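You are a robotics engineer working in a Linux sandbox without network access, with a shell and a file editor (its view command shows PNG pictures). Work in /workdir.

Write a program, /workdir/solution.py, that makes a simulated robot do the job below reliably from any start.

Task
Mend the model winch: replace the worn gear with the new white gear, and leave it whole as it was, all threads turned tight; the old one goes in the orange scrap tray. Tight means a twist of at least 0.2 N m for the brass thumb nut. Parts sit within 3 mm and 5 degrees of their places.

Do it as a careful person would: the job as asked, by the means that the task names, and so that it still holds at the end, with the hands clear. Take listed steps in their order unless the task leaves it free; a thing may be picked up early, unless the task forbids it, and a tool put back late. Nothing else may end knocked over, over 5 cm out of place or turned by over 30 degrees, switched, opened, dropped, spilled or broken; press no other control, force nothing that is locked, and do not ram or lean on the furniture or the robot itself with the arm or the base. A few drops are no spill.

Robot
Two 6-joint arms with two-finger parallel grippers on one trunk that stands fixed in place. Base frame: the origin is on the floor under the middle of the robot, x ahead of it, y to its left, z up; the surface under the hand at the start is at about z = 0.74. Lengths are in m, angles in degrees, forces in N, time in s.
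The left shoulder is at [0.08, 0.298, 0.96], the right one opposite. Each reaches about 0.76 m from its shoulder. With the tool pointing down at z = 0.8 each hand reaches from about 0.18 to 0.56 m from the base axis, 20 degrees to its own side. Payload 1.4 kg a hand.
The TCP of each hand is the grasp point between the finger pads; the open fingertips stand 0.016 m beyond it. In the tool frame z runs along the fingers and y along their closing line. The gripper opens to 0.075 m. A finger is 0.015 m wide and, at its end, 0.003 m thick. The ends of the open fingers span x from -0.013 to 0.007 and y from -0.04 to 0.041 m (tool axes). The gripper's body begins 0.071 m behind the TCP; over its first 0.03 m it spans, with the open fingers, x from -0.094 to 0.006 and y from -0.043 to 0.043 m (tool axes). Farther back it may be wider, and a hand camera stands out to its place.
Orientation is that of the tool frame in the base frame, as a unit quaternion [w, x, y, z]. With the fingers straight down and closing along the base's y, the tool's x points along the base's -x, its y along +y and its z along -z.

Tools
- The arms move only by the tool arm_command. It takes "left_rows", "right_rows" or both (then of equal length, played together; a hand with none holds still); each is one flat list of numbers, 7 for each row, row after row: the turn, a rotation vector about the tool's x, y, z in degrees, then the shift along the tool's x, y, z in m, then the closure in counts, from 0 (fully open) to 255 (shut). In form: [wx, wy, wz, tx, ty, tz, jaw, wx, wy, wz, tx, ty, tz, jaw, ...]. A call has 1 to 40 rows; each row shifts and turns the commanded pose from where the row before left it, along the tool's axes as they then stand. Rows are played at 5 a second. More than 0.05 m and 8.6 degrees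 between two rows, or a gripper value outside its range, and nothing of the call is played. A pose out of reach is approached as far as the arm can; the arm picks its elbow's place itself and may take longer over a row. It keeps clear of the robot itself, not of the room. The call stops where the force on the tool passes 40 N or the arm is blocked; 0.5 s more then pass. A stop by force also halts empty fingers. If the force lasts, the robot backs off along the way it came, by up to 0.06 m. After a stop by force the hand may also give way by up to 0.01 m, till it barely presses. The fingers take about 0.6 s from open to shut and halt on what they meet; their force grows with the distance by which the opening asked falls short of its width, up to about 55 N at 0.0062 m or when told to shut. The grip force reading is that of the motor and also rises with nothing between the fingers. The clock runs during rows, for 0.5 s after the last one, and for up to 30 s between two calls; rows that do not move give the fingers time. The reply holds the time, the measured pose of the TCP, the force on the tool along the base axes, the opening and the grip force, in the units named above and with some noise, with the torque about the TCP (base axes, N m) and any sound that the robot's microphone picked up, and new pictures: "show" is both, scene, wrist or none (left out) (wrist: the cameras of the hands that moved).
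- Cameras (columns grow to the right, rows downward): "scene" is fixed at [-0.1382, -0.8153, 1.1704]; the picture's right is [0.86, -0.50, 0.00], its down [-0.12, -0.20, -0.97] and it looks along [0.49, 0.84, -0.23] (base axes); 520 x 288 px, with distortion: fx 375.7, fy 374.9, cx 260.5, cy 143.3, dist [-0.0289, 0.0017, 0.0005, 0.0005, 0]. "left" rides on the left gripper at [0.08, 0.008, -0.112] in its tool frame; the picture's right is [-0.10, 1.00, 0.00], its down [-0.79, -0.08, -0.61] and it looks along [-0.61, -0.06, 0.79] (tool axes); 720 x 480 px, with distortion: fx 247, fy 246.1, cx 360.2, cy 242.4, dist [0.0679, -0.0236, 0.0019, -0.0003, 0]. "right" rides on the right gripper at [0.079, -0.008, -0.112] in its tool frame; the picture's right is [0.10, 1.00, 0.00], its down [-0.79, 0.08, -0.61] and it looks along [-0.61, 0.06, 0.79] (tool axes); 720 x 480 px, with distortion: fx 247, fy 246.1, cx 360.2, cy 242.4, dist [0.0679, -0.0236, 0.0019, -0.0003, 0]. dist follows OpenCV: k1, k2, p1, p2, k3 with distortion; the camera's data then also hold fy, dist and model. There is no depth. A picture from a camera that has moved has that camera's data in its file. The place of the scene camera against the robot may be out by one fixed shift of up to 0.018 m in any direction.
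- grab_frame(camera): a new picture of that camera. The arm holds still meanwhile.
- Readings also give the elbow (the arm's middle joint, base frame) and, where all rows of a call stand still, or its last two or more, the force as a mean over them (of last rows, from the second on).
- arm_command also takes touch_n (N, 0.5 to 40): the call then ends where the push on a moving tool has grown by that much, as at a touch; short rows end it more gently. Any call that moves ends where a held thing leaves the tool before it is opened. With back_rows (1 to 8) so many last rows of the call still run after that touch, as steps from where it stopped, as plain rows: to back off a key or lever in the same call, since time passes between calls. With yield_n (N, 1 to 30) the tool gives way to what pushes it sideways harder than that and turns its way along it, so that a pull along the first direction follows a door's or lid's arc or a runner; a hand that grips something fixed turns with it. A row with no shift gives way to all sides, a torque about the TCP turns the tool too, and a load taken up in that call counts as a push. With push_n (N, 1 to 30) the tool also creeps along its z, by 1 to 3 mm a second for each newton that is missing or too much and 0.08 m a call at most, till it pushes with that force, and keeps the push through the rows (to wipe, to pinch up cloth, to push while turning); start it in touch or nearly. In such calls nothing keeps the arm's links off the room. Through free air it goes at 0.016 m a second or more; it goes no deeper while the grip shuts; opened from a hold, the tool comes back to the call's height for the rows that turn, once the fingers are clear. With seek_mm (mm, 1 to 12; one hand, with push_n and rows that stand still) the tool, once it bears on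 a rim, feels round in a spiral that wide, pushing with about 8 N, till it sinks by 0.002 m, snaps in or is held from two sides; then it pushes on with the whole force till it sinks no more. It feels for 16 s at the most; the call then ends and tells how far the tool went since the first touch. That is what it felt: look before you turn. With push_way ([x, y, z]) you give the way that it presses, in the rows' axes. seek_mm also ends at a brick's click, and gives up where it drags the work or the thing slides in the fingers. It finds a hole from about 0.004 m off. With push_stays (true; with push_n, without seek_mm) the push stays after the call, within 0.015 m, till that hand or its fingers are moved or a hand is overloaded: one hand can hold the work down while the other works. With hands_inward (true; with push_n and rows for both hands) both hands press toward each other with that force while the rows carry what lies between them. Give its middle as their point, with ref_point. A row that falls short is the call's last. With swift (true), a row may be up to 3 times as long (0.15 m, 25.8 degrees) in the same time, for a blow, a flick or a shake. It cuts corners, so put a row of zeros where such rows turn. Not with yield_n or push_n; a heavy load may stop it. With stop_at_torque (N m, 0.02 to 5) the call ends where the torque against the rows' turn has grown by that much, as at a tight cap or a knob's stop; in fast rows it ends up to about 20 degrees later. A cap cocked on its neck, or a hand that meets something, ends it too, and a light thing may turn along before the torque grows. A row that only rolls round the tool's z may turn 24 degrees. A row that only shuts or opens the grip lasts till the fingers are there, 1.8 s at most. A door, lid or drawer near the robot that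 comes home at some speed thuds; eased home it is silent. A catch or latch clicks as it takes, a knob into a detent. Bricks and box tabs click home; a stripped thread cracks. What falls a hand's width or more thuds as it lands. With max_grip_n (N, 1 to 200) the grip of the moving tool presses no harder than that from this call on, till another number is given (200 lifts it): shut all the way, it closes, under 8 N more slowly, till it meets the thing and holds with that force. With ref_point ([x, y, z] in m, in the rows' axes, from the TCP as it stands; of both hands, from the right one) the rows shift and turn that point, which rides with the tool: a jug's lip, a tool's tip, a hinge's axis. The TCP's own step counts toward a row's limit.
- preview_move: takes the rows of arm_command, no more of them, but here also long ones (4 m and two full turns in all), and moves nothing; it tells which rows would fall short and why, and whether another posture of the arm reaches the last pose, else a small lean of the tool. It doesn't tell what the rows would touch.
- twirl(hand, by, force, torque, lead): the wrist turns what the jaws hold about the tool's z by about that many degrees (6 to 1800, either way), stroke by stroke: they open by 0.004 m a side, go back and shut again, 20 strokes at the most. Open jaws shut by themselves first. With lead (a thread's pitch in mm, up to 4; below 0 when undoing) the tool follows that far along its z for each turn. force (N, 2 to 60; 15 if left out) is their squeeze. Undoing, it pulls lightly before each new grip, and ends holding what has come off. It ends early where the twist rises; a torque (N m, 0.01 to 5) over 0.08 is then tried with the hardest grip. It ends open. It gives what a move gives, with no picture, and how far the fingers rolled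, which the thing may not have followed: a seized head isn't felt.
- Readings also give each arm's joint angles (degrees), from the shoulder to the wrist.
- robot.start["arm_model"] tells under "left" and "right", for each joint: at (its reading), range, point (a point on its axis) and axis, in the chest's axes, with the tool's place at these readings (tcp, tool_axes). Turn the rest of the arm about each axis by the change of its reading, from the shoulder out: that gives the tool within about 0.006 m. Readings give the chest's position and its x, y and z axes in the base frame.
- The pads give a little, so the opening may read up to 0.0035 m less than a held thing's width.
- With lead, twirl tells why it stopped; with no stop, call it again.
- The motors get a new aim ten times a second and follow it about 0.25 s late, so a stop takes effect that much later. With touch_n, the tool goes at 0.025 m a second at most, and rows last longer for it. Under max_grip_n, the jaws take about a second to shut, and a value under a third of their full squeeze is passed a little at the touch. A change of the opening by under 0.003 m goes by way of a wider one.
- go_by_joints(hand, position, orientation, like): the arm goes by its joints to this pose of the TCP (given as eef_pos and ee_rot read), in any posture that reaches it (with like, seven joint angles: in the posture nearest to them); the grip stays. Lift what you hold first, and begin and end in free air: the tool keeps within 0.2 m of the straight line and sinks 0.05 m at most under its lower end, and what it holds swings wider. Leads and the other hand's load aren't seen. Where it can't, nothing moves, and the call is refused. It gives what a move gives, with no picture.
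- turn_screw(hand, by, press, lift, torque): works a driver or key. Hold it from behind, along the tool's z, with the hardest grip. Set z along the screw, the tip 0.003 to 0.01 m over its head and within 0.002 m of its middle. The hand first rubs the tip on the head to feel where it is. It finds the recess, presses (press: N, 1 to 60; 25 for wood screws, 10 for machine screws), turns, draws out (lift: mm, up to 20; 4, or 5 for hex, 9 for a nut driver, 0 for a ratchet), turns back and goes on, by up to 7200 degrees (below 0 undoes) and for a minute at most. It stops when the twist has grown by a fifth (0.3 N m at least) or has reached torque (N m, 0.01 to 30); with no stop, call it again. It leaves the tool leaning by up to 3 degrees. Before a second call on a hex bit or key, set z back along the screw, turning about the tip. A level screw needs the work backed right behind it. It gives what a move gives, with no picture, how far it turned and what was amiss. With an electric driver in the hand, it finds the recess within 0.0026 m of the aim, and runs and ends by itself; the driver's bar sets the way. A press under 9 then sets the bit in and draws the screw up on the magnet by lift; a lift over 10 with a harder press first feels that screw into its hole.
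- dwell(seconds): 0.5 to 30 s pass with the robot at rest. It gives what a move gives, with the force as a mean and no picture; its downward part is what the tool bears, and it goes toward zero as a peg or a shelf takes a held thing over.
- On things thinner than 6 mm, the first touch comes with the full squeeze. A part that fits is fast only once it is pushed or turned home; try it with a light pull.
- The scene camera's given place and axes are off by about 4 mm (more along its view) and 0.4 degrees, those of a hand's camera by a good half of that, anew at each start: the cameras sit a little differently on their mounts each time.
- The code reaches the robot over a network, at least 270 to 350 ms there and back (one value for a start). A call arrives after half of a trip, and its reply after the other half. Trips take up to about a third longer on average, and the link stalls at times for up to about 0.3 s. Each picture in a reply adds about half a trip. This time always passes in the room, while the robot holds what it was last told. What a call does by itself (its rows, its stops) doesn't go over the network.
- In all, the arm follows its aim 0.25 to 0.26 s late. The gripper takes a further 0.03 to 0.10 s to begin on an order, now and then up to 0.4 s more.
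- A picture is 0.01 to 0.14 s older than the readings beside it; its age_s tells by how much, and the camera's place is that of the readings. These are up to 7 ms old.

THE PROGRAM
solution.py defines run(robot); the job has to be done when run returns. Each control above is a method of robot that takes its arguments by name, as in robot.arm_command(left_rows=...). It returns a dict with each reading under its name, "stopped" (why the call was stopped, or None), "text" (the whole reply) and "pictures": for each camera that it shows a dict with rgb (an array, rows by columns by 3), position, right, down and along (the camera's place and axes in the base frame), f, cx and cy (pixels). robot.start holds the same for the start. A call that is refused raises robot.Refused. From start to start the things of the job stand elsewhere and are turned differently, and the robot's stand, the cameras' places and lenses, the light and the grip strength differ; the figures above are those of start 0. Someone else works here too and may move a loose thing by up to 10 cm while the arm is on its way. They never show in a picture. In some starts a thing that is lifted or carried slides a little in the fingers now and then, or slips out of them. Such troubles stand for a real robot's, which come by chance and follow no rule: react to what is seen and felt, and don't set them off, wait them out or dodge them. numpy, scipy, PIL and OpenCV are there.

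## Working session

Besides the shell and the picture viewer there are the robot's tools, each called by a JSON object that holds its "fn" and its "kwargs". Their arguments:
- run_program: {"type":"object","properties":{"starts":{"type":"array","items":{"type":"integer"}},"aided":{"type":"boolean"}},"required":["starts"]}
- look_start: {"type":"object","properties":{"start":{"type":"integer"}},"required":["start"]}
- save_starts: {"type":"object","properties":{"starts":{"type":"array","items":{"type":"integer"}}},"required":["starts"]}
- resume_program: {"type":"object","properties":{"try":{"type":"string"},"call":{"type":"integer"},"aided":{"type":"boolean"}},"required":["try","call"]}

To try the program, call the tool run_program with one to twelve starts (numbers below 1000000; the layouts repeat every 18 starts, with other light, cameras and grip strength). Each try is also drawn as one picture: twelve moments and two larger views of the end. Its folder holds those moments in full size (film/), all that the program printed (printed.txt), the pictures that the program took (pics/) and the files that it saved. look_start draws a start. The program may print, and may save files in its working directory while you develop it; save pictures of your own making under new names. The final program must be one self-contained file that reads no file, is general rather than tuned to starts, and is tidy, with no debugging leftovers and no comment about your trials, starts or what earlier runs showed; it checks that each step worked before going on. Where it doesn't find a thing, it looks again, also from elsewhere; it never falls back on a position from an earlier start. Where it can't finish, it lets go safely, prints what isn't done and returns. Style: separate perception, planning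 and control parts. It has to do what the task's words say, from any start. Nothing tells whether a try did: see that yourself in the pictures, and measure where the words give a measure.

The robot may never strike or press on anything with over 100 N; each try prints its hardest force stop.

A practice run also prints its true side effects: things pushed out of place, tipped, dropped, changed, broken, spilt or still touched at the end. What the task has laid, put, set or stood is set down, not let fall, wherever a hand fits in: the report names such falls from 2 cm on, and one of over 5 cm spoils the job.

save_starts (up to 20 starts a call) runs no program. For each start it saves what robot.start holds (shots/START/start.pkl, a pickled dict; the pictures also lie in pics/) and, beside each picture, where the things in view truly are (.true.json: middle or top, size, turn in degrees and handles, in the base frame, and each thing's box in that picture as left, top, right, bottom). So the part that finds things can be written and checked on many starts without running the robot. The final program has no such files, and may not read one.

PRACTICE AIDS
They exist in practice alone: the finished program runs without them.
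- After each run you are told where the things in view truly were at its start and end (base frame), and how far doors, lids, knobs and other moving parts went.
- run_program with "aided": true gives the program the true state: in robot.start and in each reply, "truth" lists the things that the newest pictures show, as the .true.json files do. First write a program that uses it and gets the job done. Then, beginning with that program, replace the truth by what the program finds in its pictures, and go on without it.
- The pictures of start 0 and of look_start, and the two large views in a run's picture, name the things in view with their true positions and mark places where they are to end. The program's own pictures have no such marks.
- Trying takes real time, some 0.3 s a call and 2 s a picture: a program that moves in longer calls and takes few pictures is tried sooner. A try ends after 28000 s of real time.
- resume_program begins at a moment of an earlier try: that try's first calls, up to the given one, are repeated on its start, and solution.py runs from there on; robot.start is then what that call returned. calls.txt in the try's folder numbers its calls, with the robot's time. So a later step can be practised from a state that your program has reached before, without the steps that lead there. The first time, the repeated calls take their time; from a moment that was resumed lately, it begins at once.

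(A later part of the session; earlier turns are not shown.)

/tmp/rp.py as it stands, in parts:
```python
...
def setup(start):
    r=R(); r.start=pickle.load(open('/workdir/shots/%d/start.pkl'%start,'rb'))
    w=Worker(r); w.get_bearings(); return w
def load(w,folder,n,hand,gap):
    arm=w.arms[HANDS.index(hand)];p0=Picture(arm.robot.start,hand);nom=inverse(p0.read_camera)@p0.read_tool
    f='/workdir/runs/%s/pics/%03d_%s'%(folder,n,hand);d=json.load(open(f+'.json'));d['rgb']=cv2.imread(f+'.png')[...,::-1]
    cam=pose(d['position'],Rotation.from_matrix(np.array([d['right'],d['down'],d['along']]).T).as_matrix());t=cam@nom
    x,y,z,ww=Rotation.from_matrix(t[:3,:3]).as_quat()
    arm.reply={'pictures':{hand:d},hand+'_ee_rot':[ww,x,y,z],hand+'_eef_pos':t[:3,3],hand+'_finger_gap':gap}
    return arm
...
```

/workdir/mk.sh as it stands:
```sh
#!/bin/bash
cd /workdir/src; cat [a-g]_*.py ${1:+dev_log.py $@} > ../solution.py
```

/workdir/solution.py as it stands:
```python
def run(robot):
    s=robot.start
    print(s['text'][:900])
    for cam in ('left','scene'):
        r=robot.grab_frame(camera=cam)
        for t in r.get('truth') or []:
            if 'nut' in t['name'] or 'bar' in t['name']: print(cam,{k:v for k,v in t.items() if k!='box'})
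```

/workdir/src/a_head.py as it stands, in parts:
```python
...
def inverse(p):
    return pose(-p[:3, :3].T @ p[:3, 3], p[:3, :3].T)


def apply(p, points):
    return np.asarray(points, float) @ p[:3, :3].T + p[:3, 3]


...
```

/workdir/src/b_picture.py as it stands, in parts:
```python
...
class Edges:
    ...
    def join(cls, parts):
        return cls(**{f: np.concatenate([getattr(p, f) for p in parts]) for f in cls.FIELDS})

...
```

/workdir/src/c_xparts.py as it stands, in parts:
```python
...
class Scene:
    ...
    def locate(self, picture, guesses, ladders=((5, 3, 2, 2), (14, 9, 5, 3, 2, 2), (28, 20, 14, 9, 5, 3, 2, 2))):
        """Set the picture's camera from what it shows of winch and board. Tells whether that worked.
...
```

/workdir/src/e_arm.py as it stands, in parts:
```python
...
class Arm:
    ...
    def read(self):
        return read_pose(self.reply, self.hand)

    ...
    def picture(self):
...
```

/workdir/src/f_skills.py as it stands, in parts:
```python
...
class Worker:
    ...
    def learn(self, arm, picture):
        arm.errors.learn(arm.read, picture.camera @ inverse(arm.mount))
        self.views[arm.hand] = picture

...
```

```bash
cd /workdir; ./mk.sh; python3 - <<'E'
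import re,glob
import numpy as np
last=[];first=[]
for f in sorted(glob.glob('runs/022_*/trace.txt')):
    way=None;rows=[];lk=None
    def flush():
        if rows: print(f[5:16],way,'tilt',tilt,' '.join('%.1f:%+.1f(%+.0fN)'%r for r in (rows[-4:] if way==1 else rows[:4])))
    for l in open(f):
        m=re.search(r' __init__ .* nut (-?1)',l)
        if m and '=' not in l: flush();way=int(m[1]);rows=[]
        m=re.search(r'= __init__ \w+ tilt (\d+)',l)
        if m: tilt=int(m[1])
        m=re.search(r' look [lr] \(\S+ \S+ (\S+)\)',l)
        if m: lk=float(m[1])
        m=re.search(r'= turn .* turns (\S+) rise (\S+) [lr] \(\S+ \S+ (\S+)\).*F\[\S+ \S+ (\S+)\]',l)
        if m: rows.append((float(m[1]),float(m[3])-lk,float(m[4])))
    flush()
E
```

```text
022_start54 1 tilt 0 5.1:+0.9(-0N) 5.8:-0.4(+1N) 6.4:+0.3(+1N) 6.6:+1.6(-1N)
022_start54 1 tilt 8 4.9:+1.5(-1N) 5.5:+0.4(-0N) 6.1:+1.8(+1N) 6.6:+1.3(+1N)
022_start54 -1 tilt 0 0.6:-0.4(+1N) 1.3:+3.3(+3N) 1.9:+1.4(+2N) 2.6:+1.2(+2N)
022_start54 -1 tilt 8 0.6:-3.8(+1N) 1.2:-0.7(+1N) 1.8:-1.6(+2N) 2.4:-1.8(-0N)
022_start55 1 tilt 0 4.6:+1.3(+2N) 5.2:+1.8(+2N) 5.9:+1.7(+1N) 6.5:+0.7(+1N)
022_start55 1 tilt 8 5.0:+0.7(+0N) 5.6:+1.6(+3N) 6.2:+0.9(-1N) 6.6:+2.4(-1N)
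022_start55 -1 tilt 0 0.7:-2.2(+1N) 1.3:-0.8(+1N) 2.0:-0.3(+2N) 2.6:+0.9(+2N)
022_start55 -1 tilt 8 0.6:-4.3(-0N) 1.2:+0.4(+2N) 1.9:-3.2(-0N) 2.5:-1.0(+2N)
022_start56 1 tilt 0 5.1:+0.9(+1N) 5.8:-2.6(+2N) 6.4:+1.0(+0N) 6.6:+0.5(+1N)
022_start56 1 tilt 8 4.9:-2.0(-0N) 5.5:+1.1(+1N) 6.1:+3.9(+0N) 6.6:-2.3(+1N)
022_start56 -1 tilt 0 0.6:-1.0(+3N) 1.3:+0.3(+2N) 1.9:+1.1(+2N) 2.6:+0.3(+3N)
022_start56 -1 tilt 8 0.6:-4.2(+0N) 1.2:-0.3(+0N) 1.9:-0.4(+1N) 2.5:-1.9(+0N)
022_start57 1 tilt 0 5.1:+0.4(+2N) 5.8:+0.7(+2N) 6.4:+0.6(+1N) 6.6:+1.7(+0N)
022_start57 1 tilt 0 4.6:-0.3(+1N) 5.2:+0.8(+0N) 5.9:-0.9(-0N) 6.5:-0.2(+1N)
022_start57 -1 tilt 0 0.6:-1.5(+1N) 1.3:+0.5(+1N) 1.9:+1.1(+3N) 2.6:+0.3(+1N)
022_start57 -1 tilt 0 0.7:-1.7(+1N) 1.3:+0.3(+3N) 2.0:-2.5(+1N) 2.6:+1.6(+3N)
022_start58 1 tilt 16 5.2:-0.7(+1N) 5.7:-0.5(-2N) 6.1:+1.6(-0N) 6.6:+3.6(+0N)
022_start58 1 tilt 32 5.7:+2.4(+1N) 6.0:+2.6(+0N) 6.3:+0.2(-0N) 6.6:-2.4(+0N)
022_start58 -1 tilt 16 0.4:-0.2(-0N) 0.9:-2.0(-1N) 1.3:-2.1(+0N) 1.7:-1.5(-0N)
022_start58 -1 tilt 32 0.3:-2.6(-1N) 0.7:-2.6(-0N) 1.0:-1.4(+1N) 1.4:-2.5(+0N)
022_start59 1 tilt 0 5.1:-1.3(+0N) 5.8:-0.2(+1N) 6.4:-1.1(+1N) 6.6:+1.7(-0N)
022_start59 1 tilt 0 5.1:+1.8(+1N) 5.8:+1.2(+1N) 6.4:+1.3(-1N) 6.6:+2.2(-1N)
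022_start59 -1 tilt 0 0.6:-1.7(+1N) 1.3:-1.4(+1N) 1.9:-0.8(+2N) 2.6:-0.8(+1N)
022_start59 -1 tilt 8 0.6:-2.6(+0N) 1.2:+0.8(+2N) 1.9:-0.3(-0N) 2.5:-0.8(+0N)
022_start60 1 tilt 0 5.1:+1.1(+0N) 5.8:-0.4(+0N) 6.4:+0.5(-1N) 6.6:+1.1(+1N)
022_start60 1 tilt 8 4.9:+0.9(+1N) 5.5:+2.3(-1N) 6.1:-0.5(-0N) 6.6:+0.5(-0N)
022_start60 -1 tilt 0 0.6:-3.1(+2N) 1.3:-0.2(+0N) 1.9:-1.4(+1N) 2.6:-0.7(+3N)
022_start60 -1 tilt 8 0.6:-0.4(+2N) 1.2:+0.5(+1N) 1.9:-1.0(-0N) 2.5:-2.3(+2N)
022_start61 1 tilt 8 5.0:+0.0(+1N) 5.6:+1.0(+1N) 6.2:+2.0(+0N) 6.6:-1.2(+1N)
022_start61 1 tilt 24 5.6:+0.4(-1N) 6.0:+2.7(+0N) 6.5:+1.0(-0N) 6.6:-1.9(+2N)
022_start61 -1 tilt 8 0.6:-3.8(-0N) 1.2:+0.7(+2N) 1.9:-2.5(+1N) 2.5:-1.4(+2N)
022_start61 -1 tilt 24 0.4:-1.5(+0N) 0.9:+3.2(+1N) 1.3:-3.6(-0N) 1.7:-2.6(+0N)
022_start62 1 tilt 0 4.6:-0.2(+2N) 5.2:-0.3(+0N) 5.9:-0.9(+0N) 6.5:-1.4(-0N)
022_start62 1 tilt 8 5.0:+0.5(+0N) 5.6:+0.7(-0N) 6.2:+1.4(+1N) 6.6:+0.6(-0N)
022_start62 -1 tilt 0 0.7:-1.1(+2N) 1.3:-1.4(+3N) 2.0:-0.6(+1N) 2.6:-2.0(+0N)
022_start62 -1 tilt 8 0.6:-2.7(-1N) 1.2:-2.6(-0N) 1.9:-2.0(+3N) 2.5:+1.1(+2N)
022_start63 1 tilt 0 4.6:-0.4(+0N) 5.2:+0.2(+0N) 5.9:-0.4(+0N) 6.5:+1.2(-1N)
022_start63 1 tilt 8 5.0:+2.6(+1N) 5.6:+0.2(+0N) 6.2:+3.6(+2N) 6.6:+4.4(+0N)
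022_start63 -1 tilt 0 0.7:-2.6(+0N) 1.3:-0.4(+1N) 2.0:-0.7(+0N) 2.6:+0.1(+1N)
022_start63 -1 tilt 8 0.6:-4.1(-0N) 1.2:-0.2(+2N) 1.9:-3.0(-1N) 2.5:-1.3(+0N)
022_start64 1 tilt 0 4.6:+2.4(+2N) 5.2:+0.4(+5N) 5.9:+0.9(+2N) 6.5:+3.0(+1N)
022_start64 1 tilt 0 5.1:-0.1(+1N) 5.8:+1.9(+0N) 6.4:+0.2(+0N) 6.6:+1.0(-1N)
022_start64 -1 tilt 0 0.7:-3.4(+1N) 1.3:-2.7(+2N) 2.0:+0.3(+1N) 2.6:-0.7(+2N)
022_start64 -1 tilt 0 0.6:-1.7(+2N) 1.3:+1.0(+2N) 1.9:+1.4(+3N) 2.6:+0.1(+2N)
022_start65 1 tilt 0 4.6:+0.8(+5N) 5.2:+0.7(+2N) 5.9:-0.2(+1N) 6.5:-0.9(+1N)
022_start65 1 tilt 0 5.1:+1.2(+1N) 5.8:-0.5(+1N) 6.4:-1.2(+1N) 6.6:+0.3(-1N)
022_start65 -1 tilt 0 0.7:-2.6(+2N) 1.3:-1.6(+2N) 2.0:-1.7(+2N) 2.6:-2.3(+1N)
022_start65 -1 tilt 0 0.6:-2.8(+2N) 1.3:-0.3(+3N) 1.9:-1.0(+5N) 2.6:-0.6(+2N)
```

```bash
cd /workdir; cat > /tmp/r3.py <<'E'
exec(open('/tmp/rp.py').read())
for start,rs,ids,q,p in ((127,'030',(174,178,183,190),[0.057, 0.136, 0.989, -0.028],[0.4763, 0.0727, 0.858]),(148,'029',(112,119,125,131),[0.097, -0.558, 0.817, 0.11],[0.5309, 0.1923, 0.852])):
    w=setup(start);s=w.scene
    def show(folder,n,gap):
        arm=load(w,folder,n,'left',gap);pic=arm.picture();e=arm.tool
        s.locate(pic,[e@arm.mount]);t=pic.camera@inverse(arm.mount)
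        if pic.located: w.learn(arm,pic)
        print(start,n,pic.located,'read pinch',apply(arm.read,PINCH)*1e3,'true pinch',apply(t,PINCH)*1e3,'map said',apply(e,PINCH)*1e3,'tilt %.1f'%np.degrees(np.arccos(-t[2,2])))
    for n in ids: show('028_start%d'%start,n,.045)
    f=sorted(glob.glob('/workdir/runs/%s_start%d/pics/*left.png'%(rs,start)))[-1]
    show('%s_start%d'%(rs,start),int(f.split('/')[-1][:3]),.025)
E
```

```text
(no output)
```

{"fn": "save_starts", "kwargs": {"starts": [127,148]}}

```text
shots/127: start.pkl, pics/000_scene.true.json, pics/000_right.true.json, pics/000_left.true.json
shots/148: start.pkl, pics/000_scene.true.json, pics/000_right.true.json, pics/000_left.true.json
```

```bash
cd /workdir; python3 /tmp/r3.py
```

```text
127 174 True read pinch [478.9  74.2 835.7] true pinch [ -0.2 -60.4  84.1] map said [ -0.7 -56.1  85.9] tilt 8.4
127 178 True read pinch [478.4  73.1 836.5] true pinch [ -0.7 -62.2  85.2] map said [ -0.7 -61.5  84.9] tilt 8.2
127 183 True read pinch [478.3  74.2 836.5] true pinch [ -0.4 -60.3  85. ] map said [ -0.8 -61.1  85.2] tilt 8.0
127 190 True read pinch [478.4  73.2 835.2] true pinch [ -0.8 -62.1  83.8] map said [ -0.2 -61.3  83.6] tilt 8.2
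127 193 True read pinch [479.   71.  842.1] true pinch [ -0.8 -67.4  89.6] map said [ -0.3 -64.   89.4] tilt 8.6
148 112 True read pinch [531.6 197.7 832.2] true pinch [-0.2 60.9 83.1] map said [ 8.1 85.8 89.4] tilt 16.1
148 119 True read pinch [532.  198.8 832.6] true pinch [ 0.5 62.7 83.5] map said [ 0.2 62.  83.4] tilt 15.9
148 125 True read pinch [532.5 199.2 834.9] true pinch [ 0.6 62.8 85.4] map said [ 1.1 63.1 85.8] tilt 16.1
148 131 True read pinch [531.6 197.6 834.7] true pinch [ 0.1 62.  85.7] map said [-0.3 61.2 85.2] tilt 15.9
148 134 True read pinch [532.  197.6 836.7] true pinch [ 1.3 60.6 86.9] map said [ 0.6 62.1 87.9] tilt 15.5
```

```bash
cd /workdir; ls; ls src old; wc -l src/*; cat src/f_skills.py
```

```text
an1.py
an2.py
an3.py
an4.py
an5.py
an6.py
an7.py
an8.py
an9.py
ba0.py
ba1.py
crop.py
fing.py
g0.pkl
g1.pkl
init.pkl
lib0.py
mk.sh
mont.py
o1.txt
o2.txt
old
ov.py
pics
pics.py
plot.py
poses002.pkl
poses004_start11.pkl
poses004_start8.pkl
runs
shots
solution.py
src
start0
t1.py
t_col.py
t_held.py
t_init.py
t_parts.py
t_plan.py
tr1.py
v
vis0.py
vis1.py
old:
solution_015.py
solution_025.py
solution_028.py
src_015
src_017
src_020
src_022
src_024
src_025
x1.py
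x2.py
x3.py

src:
a_head.py
b_picture.py
c_winch.py
c_xparts.py
d_plan.py
dev_log.py
dev_slip.py
dev_trace.py
e_arm.py
f_skills.py
g_job.py
  114 src/a_head.py
  324 src/b_picture.py
  107 src/c_winch.py
  341 src/c_xparts.py
  251 src/d_plan.py
   45 src/dev_log.py
   22 src/dev_slip.py
   95 src/dev_trace.py
  209 src/e_arm.py
  352 src/f_skills.py
  134 src/g_job.py
 1994 total
# ======================================================================================
# Control: looking, carrying and fitting
# ======================================================================================

CARRY_GRIP = 30
NARROW_LEEWAY = 8 * MM
SURPRISE = 9 * MM
PARKING = {"left": (0.2, 0.4, 1.0), "right": (0.2, -0.4, 1.0)}
LOOKOUTS = ((0.30, 0.16, 0), (0.33, 0.16, -35), (0.33, 0.22, 35))
SWEEP = np.array([(65, -30, 0), (65, 110, 0), (-60, 170, 0), (-100, 0, 0), (-60, -170, 0), (65, -150, 0),
                  (-160, -90, 0), (-160, 90, 0), (0, 270, 0), (0, -270, 0)]) * MM


class Worker:
    """Works on the scene with one arm at a time."""

    def __init__(self, robot):
        self.scene = Scene()
        self.arms = [Arm(robot, hand) for hand in HANDS]
        self.views = {}

    def get_bearings(self):
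        """Find the cameras' seats on the hands, then the board; from other places if need be."""
        for lookout in (None, *LOOKOUTS):
            board = None
            for arm, side in zip(self.arms, (1, -1)):
                if lookout is not None:
                    x, y, yaw = lookout
                    arm.play([pose((x, side * y, 1.0), turn(Z, side * yaw) @ POINTING_DOWN)], gap=FULL_GAP, rest=1)
                arm.mount, share = find_mount(arm.picture())
                picture = arm.picture()
                if share > 0.5 and self.scene.discover(picture, arm.read @ arm.mount):
                    self.learn(arm, picture)
                    board = arm.read @ inverse(arm.tool)
            if board is not None:
                for arm in self.arms:
                    if arm.hand not in self.views:
                        arm.errors.learn(arm.read, inverse(board) @ arm.read)
                return
        raise Trouble("the winch is not in sight")

    def learn(self, arm, picture):
        arm.errors.learn(arm.read, picture.camera @ inverse(arm.mount))
        self.views[arm.hand] = picture

    def look(self, arm):
        """Learn from a picture where the hand and its load truly are. A surprise has to show twice."""
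        part, last = arm.part, arm.tool
        if part is not None:
            part.place = last @ inverse(arm.grip)
        for _ in range(3):
            picture, expected = arm.picture(), arm.tool
            wrist = apply(expected, arm.chain.wrist)
            guesses = [expected] + [turned_about(expected, wrist, axis, 4) for axis in (X, -X, Y, -Y)]
            self.scene.locate(picture, [guess @ arm.mount for guess in guesses])
            tool = picture.camera @ inverse(arm.mount)
            if min(pose_distance(tool, expected), pose_distance(tool, last)) < SURPRISE:
                break
            last = tool
            arm.play([], rest=2, show=True)
        if picture.located:
            self.learn(arm, picture)
        if part is not None:
            part.place = measure_held(picture, part, tool @ inverse(arm.grip), tool)
            arm.grip = inverse(part.place) @ tool
        return picture

    def find(self, part):
        """Look for a loose part: where it was, where pictures hint at it, then all over the board and beside it."""
        arms = [arm for arm in self.arms if arm.part is not None] or self.arms
        points = [(1, point) for point in SWEEP] + ([] if part.place is None else [(-1, part.place[:3, 3])])
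        pictures, followed = list(self.views.values()), []
        while points and len(followed) < 20:
            leads = [lead[:3, 3] for picture in pictures for lead in self.scene.leads(picture, part)]
            points = sorted(points + [(2 * (off_board(lead) > 0), lead) for lead in leads], key=lambda entry: entry[0])
            point, pictures = points.pop(0)[1], []
            if all(np.linalg.norm(point - other) > 25 * MM for other in followed):
                followed.append(point)
                arm, tool = plan_view_of(arms, self.scene, point)
                if arm is not None:
                    pictures = [self.travel(arm, tool, gap=FULL_GAP if arm.part is None else None)]
                    if self.scene.sight(pictures[0], part):
                        return
        raise Trouble(f"the {part.name} is not to be found")

    def cross(self, arm, target, **how):
        """Rise clear of all things and go over them to above the target."""
        start, *way = plan_way(arm, self.scene, target)
        if start[2, 3] > arm.tool[2, 3] + 2 * MM:
            arm.move(start, step=0.012)
            arm.settle(start, 2 * ROUGH, tries=2)
        if not arm.move(*way, **how):
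            raise Trouble(f"the {arm.hand} arm was stopped on its way")

    def park(self, arm):
        if not arm.parked:
            self.cross(arm, arm.errors.true_for(pose(PARKING[arm.hand], POINTING_DOWN)))
            arm.parked = True

    def travel(self, arm, target, gap=None):
        """Go to above the target, with the other arm out of the way, and look."""
        for other in self.arms:
            if other is not arm:
                self.park(other)
        arm.parked = False
        self.cross(arm, target, gap=gap, rest=1, show=True)
        return self.look(arm)

    def align(self, arm, goal, tolerance, watch=None):
        """Bring the tool to goal(), which may change with each picture. Tells whether it is seen to be near enough."""
        if arm.goal is None or pose_distance(arm.goal, goal()) > 5 * MM:
            arm.move(goal(), step=0.012)
        for _ in range(4):
            arm.settle(goal(), tolerance)
            picture = self.look(arm)
            seen = watch is not None and self.scene.measure(picture, watch)
            if arm.near(goal(), tolerance):
                break
        return (picture.located or seen) and arm.near(goal(), 2 * tolerance)

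    def reach_for(self, part, places):
        """Bring open fingers round a part, so that it can go to one of the places. Gives the arm."""
        for _ in range(5):
            plan = plan_grip(self.arms, self.scene, part, places)
            if plan is None:
                part.leeway = NARROW_LEEWAY
                raise Trouble(f"the {part.name} is out of reach")
            arm, stance = plan
            expected, grip = part.place, inverse(part.place) @ stance

            def at(lift):
                return lambda: raised(holding(part, part.place, grip, stance), lift)

            picture = self.travel(arm, stance, gap=part.opening)
            if not part.mounted and not self.scene.sight(picture, part):
                self.find(part)
            elif self.scene.review(picture, part, part.place) and apart(part.place, expected) < 6 * MM:
                hovering = self.align(arm, at(part.height - part.tip_height + 6 * MM), ROUGH, part)
                if hovering and (part.seen or part.mounted):
                    arm.move(at(2 * MM)(), step=0.008)
                    if self.align(arm, at(0), FINE, part):
                        return arm
        raise Trouble(f"the fingers do not get round the {part.name}")

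    def take(self, part, places):
        """Grip a part and lift it, off its pins if it is on any. Gives the arm."""
        arm = self.reach_for(part, places)
        arm.play([], gap=0, max_grip_n=CARRY_GRIP)
        if not arm.grips(part):
            raise Trouble(f"the fingers missed the {part.name}")
        arm.lean(3 * MM, rest=1, show=True)
        self.scene.measure(self.look(arm), part)
        start = arm.tool
        arm.part, arm.grip = part, inverse(part.place) @ start
        mounted, part.mounted, part.leeway = part.mounted, False, Part.leeway
        if mounted and not self.comes_off(arm):
            arm.move(start, step=0.004)
            self.open_up(arm).mounted = True
            raise Stuck(f"the {part.name} does not come off")
        top = raised(start, (part.pin_top - part.place[2, 3] if mounted else 0) + 14 * MM)
        arm.move(top, step=0.006)
        arm.settle(top, 2 * ROUGH, tries=3)
        self.look(arm)
        return arm

    def comes_off(self, arm):
        """Pull the held part gently up its pins. Tells whether it follows."""
        start = arm.tool
        for lift in (12 * MM, 18 * MM):
            arm.move(raised(start, lift), step=0.004, rest=2, show=True)
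            seen = self.look(arm).located
            if seen and (arm.tool - start)[2, 3] > 2.5 * MM:
                return True
            if arm.pull() > 6:
                return False
        return not seen

    def lower(self, arm, goal, wiggles):
        """Lower the held part to goal() with a light push, wiggling it if it hangs. Gives the height that it lacks."""
        arm.move(raised(goal(), -2 * MM), step=0.004, rest=1, show=True)
        for wiggle in (0, *wiggles):
            self.look(arm)
            if (arm.tool - goal())[2, 3] < 1.2 * MM:
                break
            arm.correct(goal(), down=2 * MM, wiggle=wiggle, rest=1, show=True)
        else:
            self.look(arm)
        return (arm.tool - goal())[2, 3]

    def open_up(self, arm):
        """Ease off, open the fingers and draw them up off the part. Gives the part."""
        arm.lean(0)
        here, part = arm.tool, arm.let_go()
        arm.play([], gap=part.opening)
        arm.move(raised(here, part.height - part.tip_height + 14 * MM), step=0.008, rest=1, show=True)
        return part

    def set_down(self, arm, places, into=None):
        """Carry the held part to one of places(), which may lie in a container, and set it down there."""
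        part, scene = arm.part, self.scene
        for _ in range(5):
            _, place, stance = plan_release(arm, scene, part, arm.grip, places())
            if stance is None:
                raise Trouble(f"no place for the {part.name} is in reach")

            def at(lift):
                return lambda: raised(holding(part, place, arm.grip, stance), lift)

            if scene.review(self.travel(arm, stance), part, place):
                if into is not None and not into.seen:
                    self.find(into)
                    continue
                self.align(arm, at(24 * MM), ROUGH)
                if scene.review(self.look(arm), part, place):
                    break
        else:
            raise Trouble(f"the place for the {part.name} does not stay clear")
        if self.lower(arm, at(0), (0, 0)) > 5 * MM:
            raise Trouble(f"the {part.name} does not get down")
        self.open_up(arm)
        part.place[2, 3] = place[2, 3]
        if not scene.measure(self.look(arm), part):
            self.find(part)

    def feel_onto_pins(self, arm, at):
        """Creep down onto the pins, steered by pictures; where the part bears on them, rub it about there."""
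        part = arm.part

        def clearance():
            return apply(part.place, np.outer(part.pins, Y))[:, 2].max() - part.pin_top

        def step(down, wiggle=0.0):
            arm.correct(at(part.place[2, 3])(), down=down, wiggle=wiggle, show=True)
            return self.look(arm)

        for _ in range(12):
            true = arm.near(at(part.place[2, 3])(), (0.7 * MM, np.inf, 1.2))
            if clearance() < (3 * MM if true else 1 * MM):
                break
            step(1.6 * MM if true or clearance() > 5 * MM else 0.3 * MM)
        for down, wiggle in np.array([(2, 0), (2, 0), (2, 0), (2, 0), (0, 1.5), (0, 2.5), (0, 3.5), (0, 4.5)]) * MM:
            picture = step(down, wiggle)
            if clearance() < -2.5 * MM:
                return True
            if wiggle and self.scene.measure(picture, part, raised(part.place, -clearance())):
                arm.grip = inverse(part.place) @ arm.tool
        return False

    def thread(self, arm):
        """Lead the held part onto its pins and down to where it comes to rest."""
        part, scene = arm.part, self.scene
        rest = scene.seat(part)[2, 3]
        stance = plan_release(arm, scene, part, arm.grip, [scene.seat(part)])[2]
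        if stance is None:
            raise Trouble(f"the place of the {part.name} is out of reach")

        def at(foot):
            return lambda: holding(part, scene.seat(part, foot), arm.grip, stance)

        self.travel(arm, stance)
        over_pins = at(part.pin_top + 9 * MM)
        if not any(self.align(arm, over_pins, ROUGH) and self.feel_onto_pins(arm, at) for _ in range(3)):
            raise Trouble(f"the {part.name} does not go onto its pins")
        if self.lower(arm, at(rest), (2 * MM, 3 * MM)) > 4.5 * MM:
            raise Trouble(f"the {part.name} hangs on its pins")
        self.open_up(arm)
        part.mounted, part.place = True, scene.seat(part)
        if not scene.measure(self.look(arm), part):
            part.mounted, part.lost = False, True
            self.find(part)
        if not scene.seated(part):
            raise Trouble(f"the {part.name} does not sit right")

    def free_hands(self):
        """Set down what a hand holds, at a free place or else right below it, and open the fingers."""
        for arm in self.arms:
            part = arm.part
            if part is not None and not part.lost:
                with suppress(Trouble):
                    self.set_down(arm, lambda: free_places(self.scene, part))
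            if arm.part is not None:
                part.lost, foot = True, (arm.tool @ inverse(arm.grip))[2, 3]
                arm.move(raised(arm.tool, TABLE - foot), step=0.005, touch_n=8)
                self.open_up(arm)
            if arm.jaw == SHUT:
                arm.play([], gap=arm.gap + 19 * MM)


class NutTurner:
    """Turns a nut about its stud, stroke by stroke. way is 1 to undo it and -1 to do it up."""

    def __init__(self, worker, nut, way):
        plan = plan_strokes(worker.arms, nut.place)
        if plan is None:
            raise Trouble(f"the {nut.name} is out of reach")
        self.worker, self.nut, self.way = worker, nut, way
        self.arm, self.tilt, *ends = plan
        self.first, self.last = ends[::way]
        self.yaw, self.turns = self.first, 0.0
        self.pace = 14 if self.tilt == 0 else 8
        worker.travel(self.arm, self.at(self.first), gap=nut.opening)
        worker.align(self.arm, lambda: self.at(self.first, nut.height), ROUGH, nut)

    @property
    def rise(self):
        return self.nut.place[2, 3] - NUT_SEAT

    def at(self, yaw, lift=0.0):
        return pinch_pose(self.nut.place[:3, 3] + (self.nut.tip_height + lift) * Z, yaw, self.tilt)

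    @property
    def room(self):
        """How many degrees are left of this stroke."""
        return abs(self.last - self.yaw)

    def arc(self, yaw, pace):
        return np.linspace(self.yaw, yaw, int(abs(yaw - self.yaw) / pace) + 2)[1:]

    def wind_back(self):
        """Open the fingers, go back to the start of a stroke, and see how high the nut stands."""
        if self.yaw != self.first:
            self.arm.move(*(self.at(yaw, 4 * MM) for yaw in self.arc(self.first, 1.5 * self.pace)),
                          gap=self.nut.opening, swing=25, swift=True)
        self.yaw = self.first
        if not self.worker.align(self.arm, lambda: self.at(self.first), 1.5 * FINE, self.nut):
            raise Trouble(f"the fingers do not get round the {self.nut.name}")
        seen = THREAD_TURNS - self.rise / THREAD_PITCH
        self.nut.engaged = np.clip(self.nut.engaged, seen - 3, seen + 3)

    def turn(self, grip, degrees=360, pace=None, push=0.0, rest=0):
        """Grip and turn on by so many degrees, at most to the end of the stroke. pace is in degrees a row."""
        if self.turns > 2 * THREAD_TURNS:
            raise Trouble(f"the {self.nut.name} turns without end")
        arm, start, pace = self.arm, self.yaw, pace or self.pace
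        end = start + self.way * min(degrees, self.room)
        tools = [self.at(yaw, (yaw - start) / 360 * THREAD_PITCH - push) for yaw in self.arc(end, pace)]
        gap = None if arm.jaw == SHUT else 0
        done = arm.move(*tools, gap=gap, max_grip_n=grip, swing=25, swift=pace > 8, rest=rest)
        if not done or not arm.grips(self.nut):
            raise Trouble(f"the fingers slid off the {self.nut.name}")
        undone = (end - start) / 360
        self.yaw, self.turns = end, self.turns + abs(undone)
        self.nut.engaged -= undone
        rise = np.clip(self.rise + undone * THREAD_PITCH, 0, THREAD_LENGTH)
        self.nut.place = self.worker.scene.seat(self.nut, NUT_SEAT + rise)

    def leave(self):
        """Let go, draw the fingers up, and see how high the nut stands."""
        self.arm.move(self.at(self.yaw, self.nut.height + 10 * MM), gap=self.nut.opening, step=0.008, rest=1, show=True)
        self.worker.scene.measure(self.worker.look(self.arm), self.nut)
```

```bash
cd /workdir; cat src/g_job.py
```

```text
# ======================================================================================
# The job
# ======================================================================================

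ATTEMPTS = 5
LIGHT_GRIP, HARD_GRIP = 18, 60
# As read from the motors, whose friction adds up to 0.1 N m to the nut's own twist.
SNUG_TWIST, TIGHT_TWIST = 0.14, 0.34


def move_aside(worker, part):
    worker.set_down(worker.take(part, free_places(worker.scene, part)), lambda: free_places(worker.scene, part))


def lay_aside(worker, part):
    if part.mounted:
        move_aside(worker, part)


def unscrew(worker, nut):
    """Ease the nut loose with a hard grip, then spin it until it stands on top of its thread, and a little on."""
    turner = NutTurner(worker, nut, 1)
    while nut.engaged > -0.5:
        turner.wind_back()
        if turner.turns == 0 or turner.rise < 0.8 * MM:
            turner.turn(HARD_GRIP, 45, pace=4)
        turner.turn(CARRY_GRIP, 360 * max(nut.engaged + 0.6, 0))
    nut.engaged = 0
    turner.leave()


def take_off_nut(worker, nut):
    if nut.mounted and nut.engaged > 0:
        unscrew(worker, nut)
    try:
        lay_aside(worker, nut)
    except Stuck:
        nut.engaged = 1.5
        raise


def scrap(worker, gear):
    scene = worker.scene
    if gear.mounted or not scene.in_tray(gear.place):
        worker.set_down(worker.take(gear, tray_places(scene)), lambda: tray_places(scene), scene.tray)
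    if not scene.in_tray(gear.place):
        raise Trouble(f"the {gear.name} missed the tray")


def check_scrap(worker, gear):
    worker.find(worker.scene.tray)
    worker.find(gear)
    scrap(worker, gear)


def fit(worker, part):
    scene = worker.scene
    if not scene.seated(part):
        if plan_grip(worker.arms, scene, part, [scene.seat(part)], EASY_TILTS) is None:
            move_aside(worker, part)
        worker.thread(worker.take(part, [scene.seat(part)]))


def tighten(turner):
    """Turn in small steps with a hard grip until two readings in a row show enough twist. Gives the last."""
    most, twists = turner.turns + 3, [0.0, 0.0]
    turner.wind_back()
    while min(twists[-2:]) < TIGHT_TWIST:
        if turner.turns > most:
            raise Trouble(f"the {turner.nut.name} does not get tight")
        if turner.room < 1:
            turner.wind_back()
        turner.turn(HARD_GRIP, 14 if twists[-1] < SNUG_TWIST else 4, pace=7, rest=2)
        twists.append(turner.arm.twist())
    return twists[-1]


def screw_down(worker, nut):
    """Spin the nut down with a light grip until it nearly bears on the bar, then tighten it."""
    turner = NutTurner(worker, nut, -1)
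    while nut.engaged < THREAD_TURNS - 0.3:
        turner.wind_back()
        turner.turn(LIGHT_GRIP, 360 * max(THREAD_TURNS - 0.2 - nut.engaged, 0), push=2 * MM)
    twist = tighten(turner)
    turner.leave()
    if turner.rise > 2.5 * MM:
        raise Trouble(f"the {nut.name} binds before it is down")
    print(f"The {nut.name} is down and tight, at a twist of {twist:.2f} N m.")


def put_on_nut(worker, nut):
    fit(worker, nut)
    screw_down(worker, nut)


def steps_of(scene):
    return [("find the {}", Worker.find, scene.white), ("find the {}", Worker.find, scene.tray),
            *(("take off the {}", take_off_nut, nut) for nut in scene.nuts),
            ("lift off the {}", lay_aside, scene.bar), ("lift off the {}", lay_aside, scene.drum),
            ("put the {} in the tray", scrap, scene.worn),
            *(("fit the {}", fit, part) for part in (scene.white, scene.drum, scene.bar)),
            *(("screw the {} tight", put_on_nut, nut) for nut in scene.nuts),
            ("see that the {} is still in the tray", check_scrap, scene.worn)]


def see_through(worker, step, part):
    """Do a step. After a mishap free the hands, find what was lost and begin the step anew."""
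    for attempts_left in reversed(range(ATTEMPTS)):
        try:
            for lost in [other for other in worker.scene.parts if other.lost]:
                worker.find(lost)
            return step(worker, part)
        except Trouble as trouble:
            worker.free_hands()
            if not attempts_left:
                raise
            print(f"Once more, as {trouble}.")


def run(robot):
    worker = Worker(robot)
    steps = steps_of(worker.scene)
    try:
        worker.get_bearings()
        while steps:
            see_through(worker, *steps[0][1:])
            steps.pop(0)
        print("Done: the winch is whole, with the white gear in it, and the worn gear lies in the tray.")
    except Trouble as trouble:
        print(f"Stopped, as {trouble}. Not done:", "; ".join(words.format(part.name) for words, _, part in steps))
    for arm in worker.arms:
        if len(arm.errors.reads):
            with suppress(Trouble):
                worker.park(arm)
```

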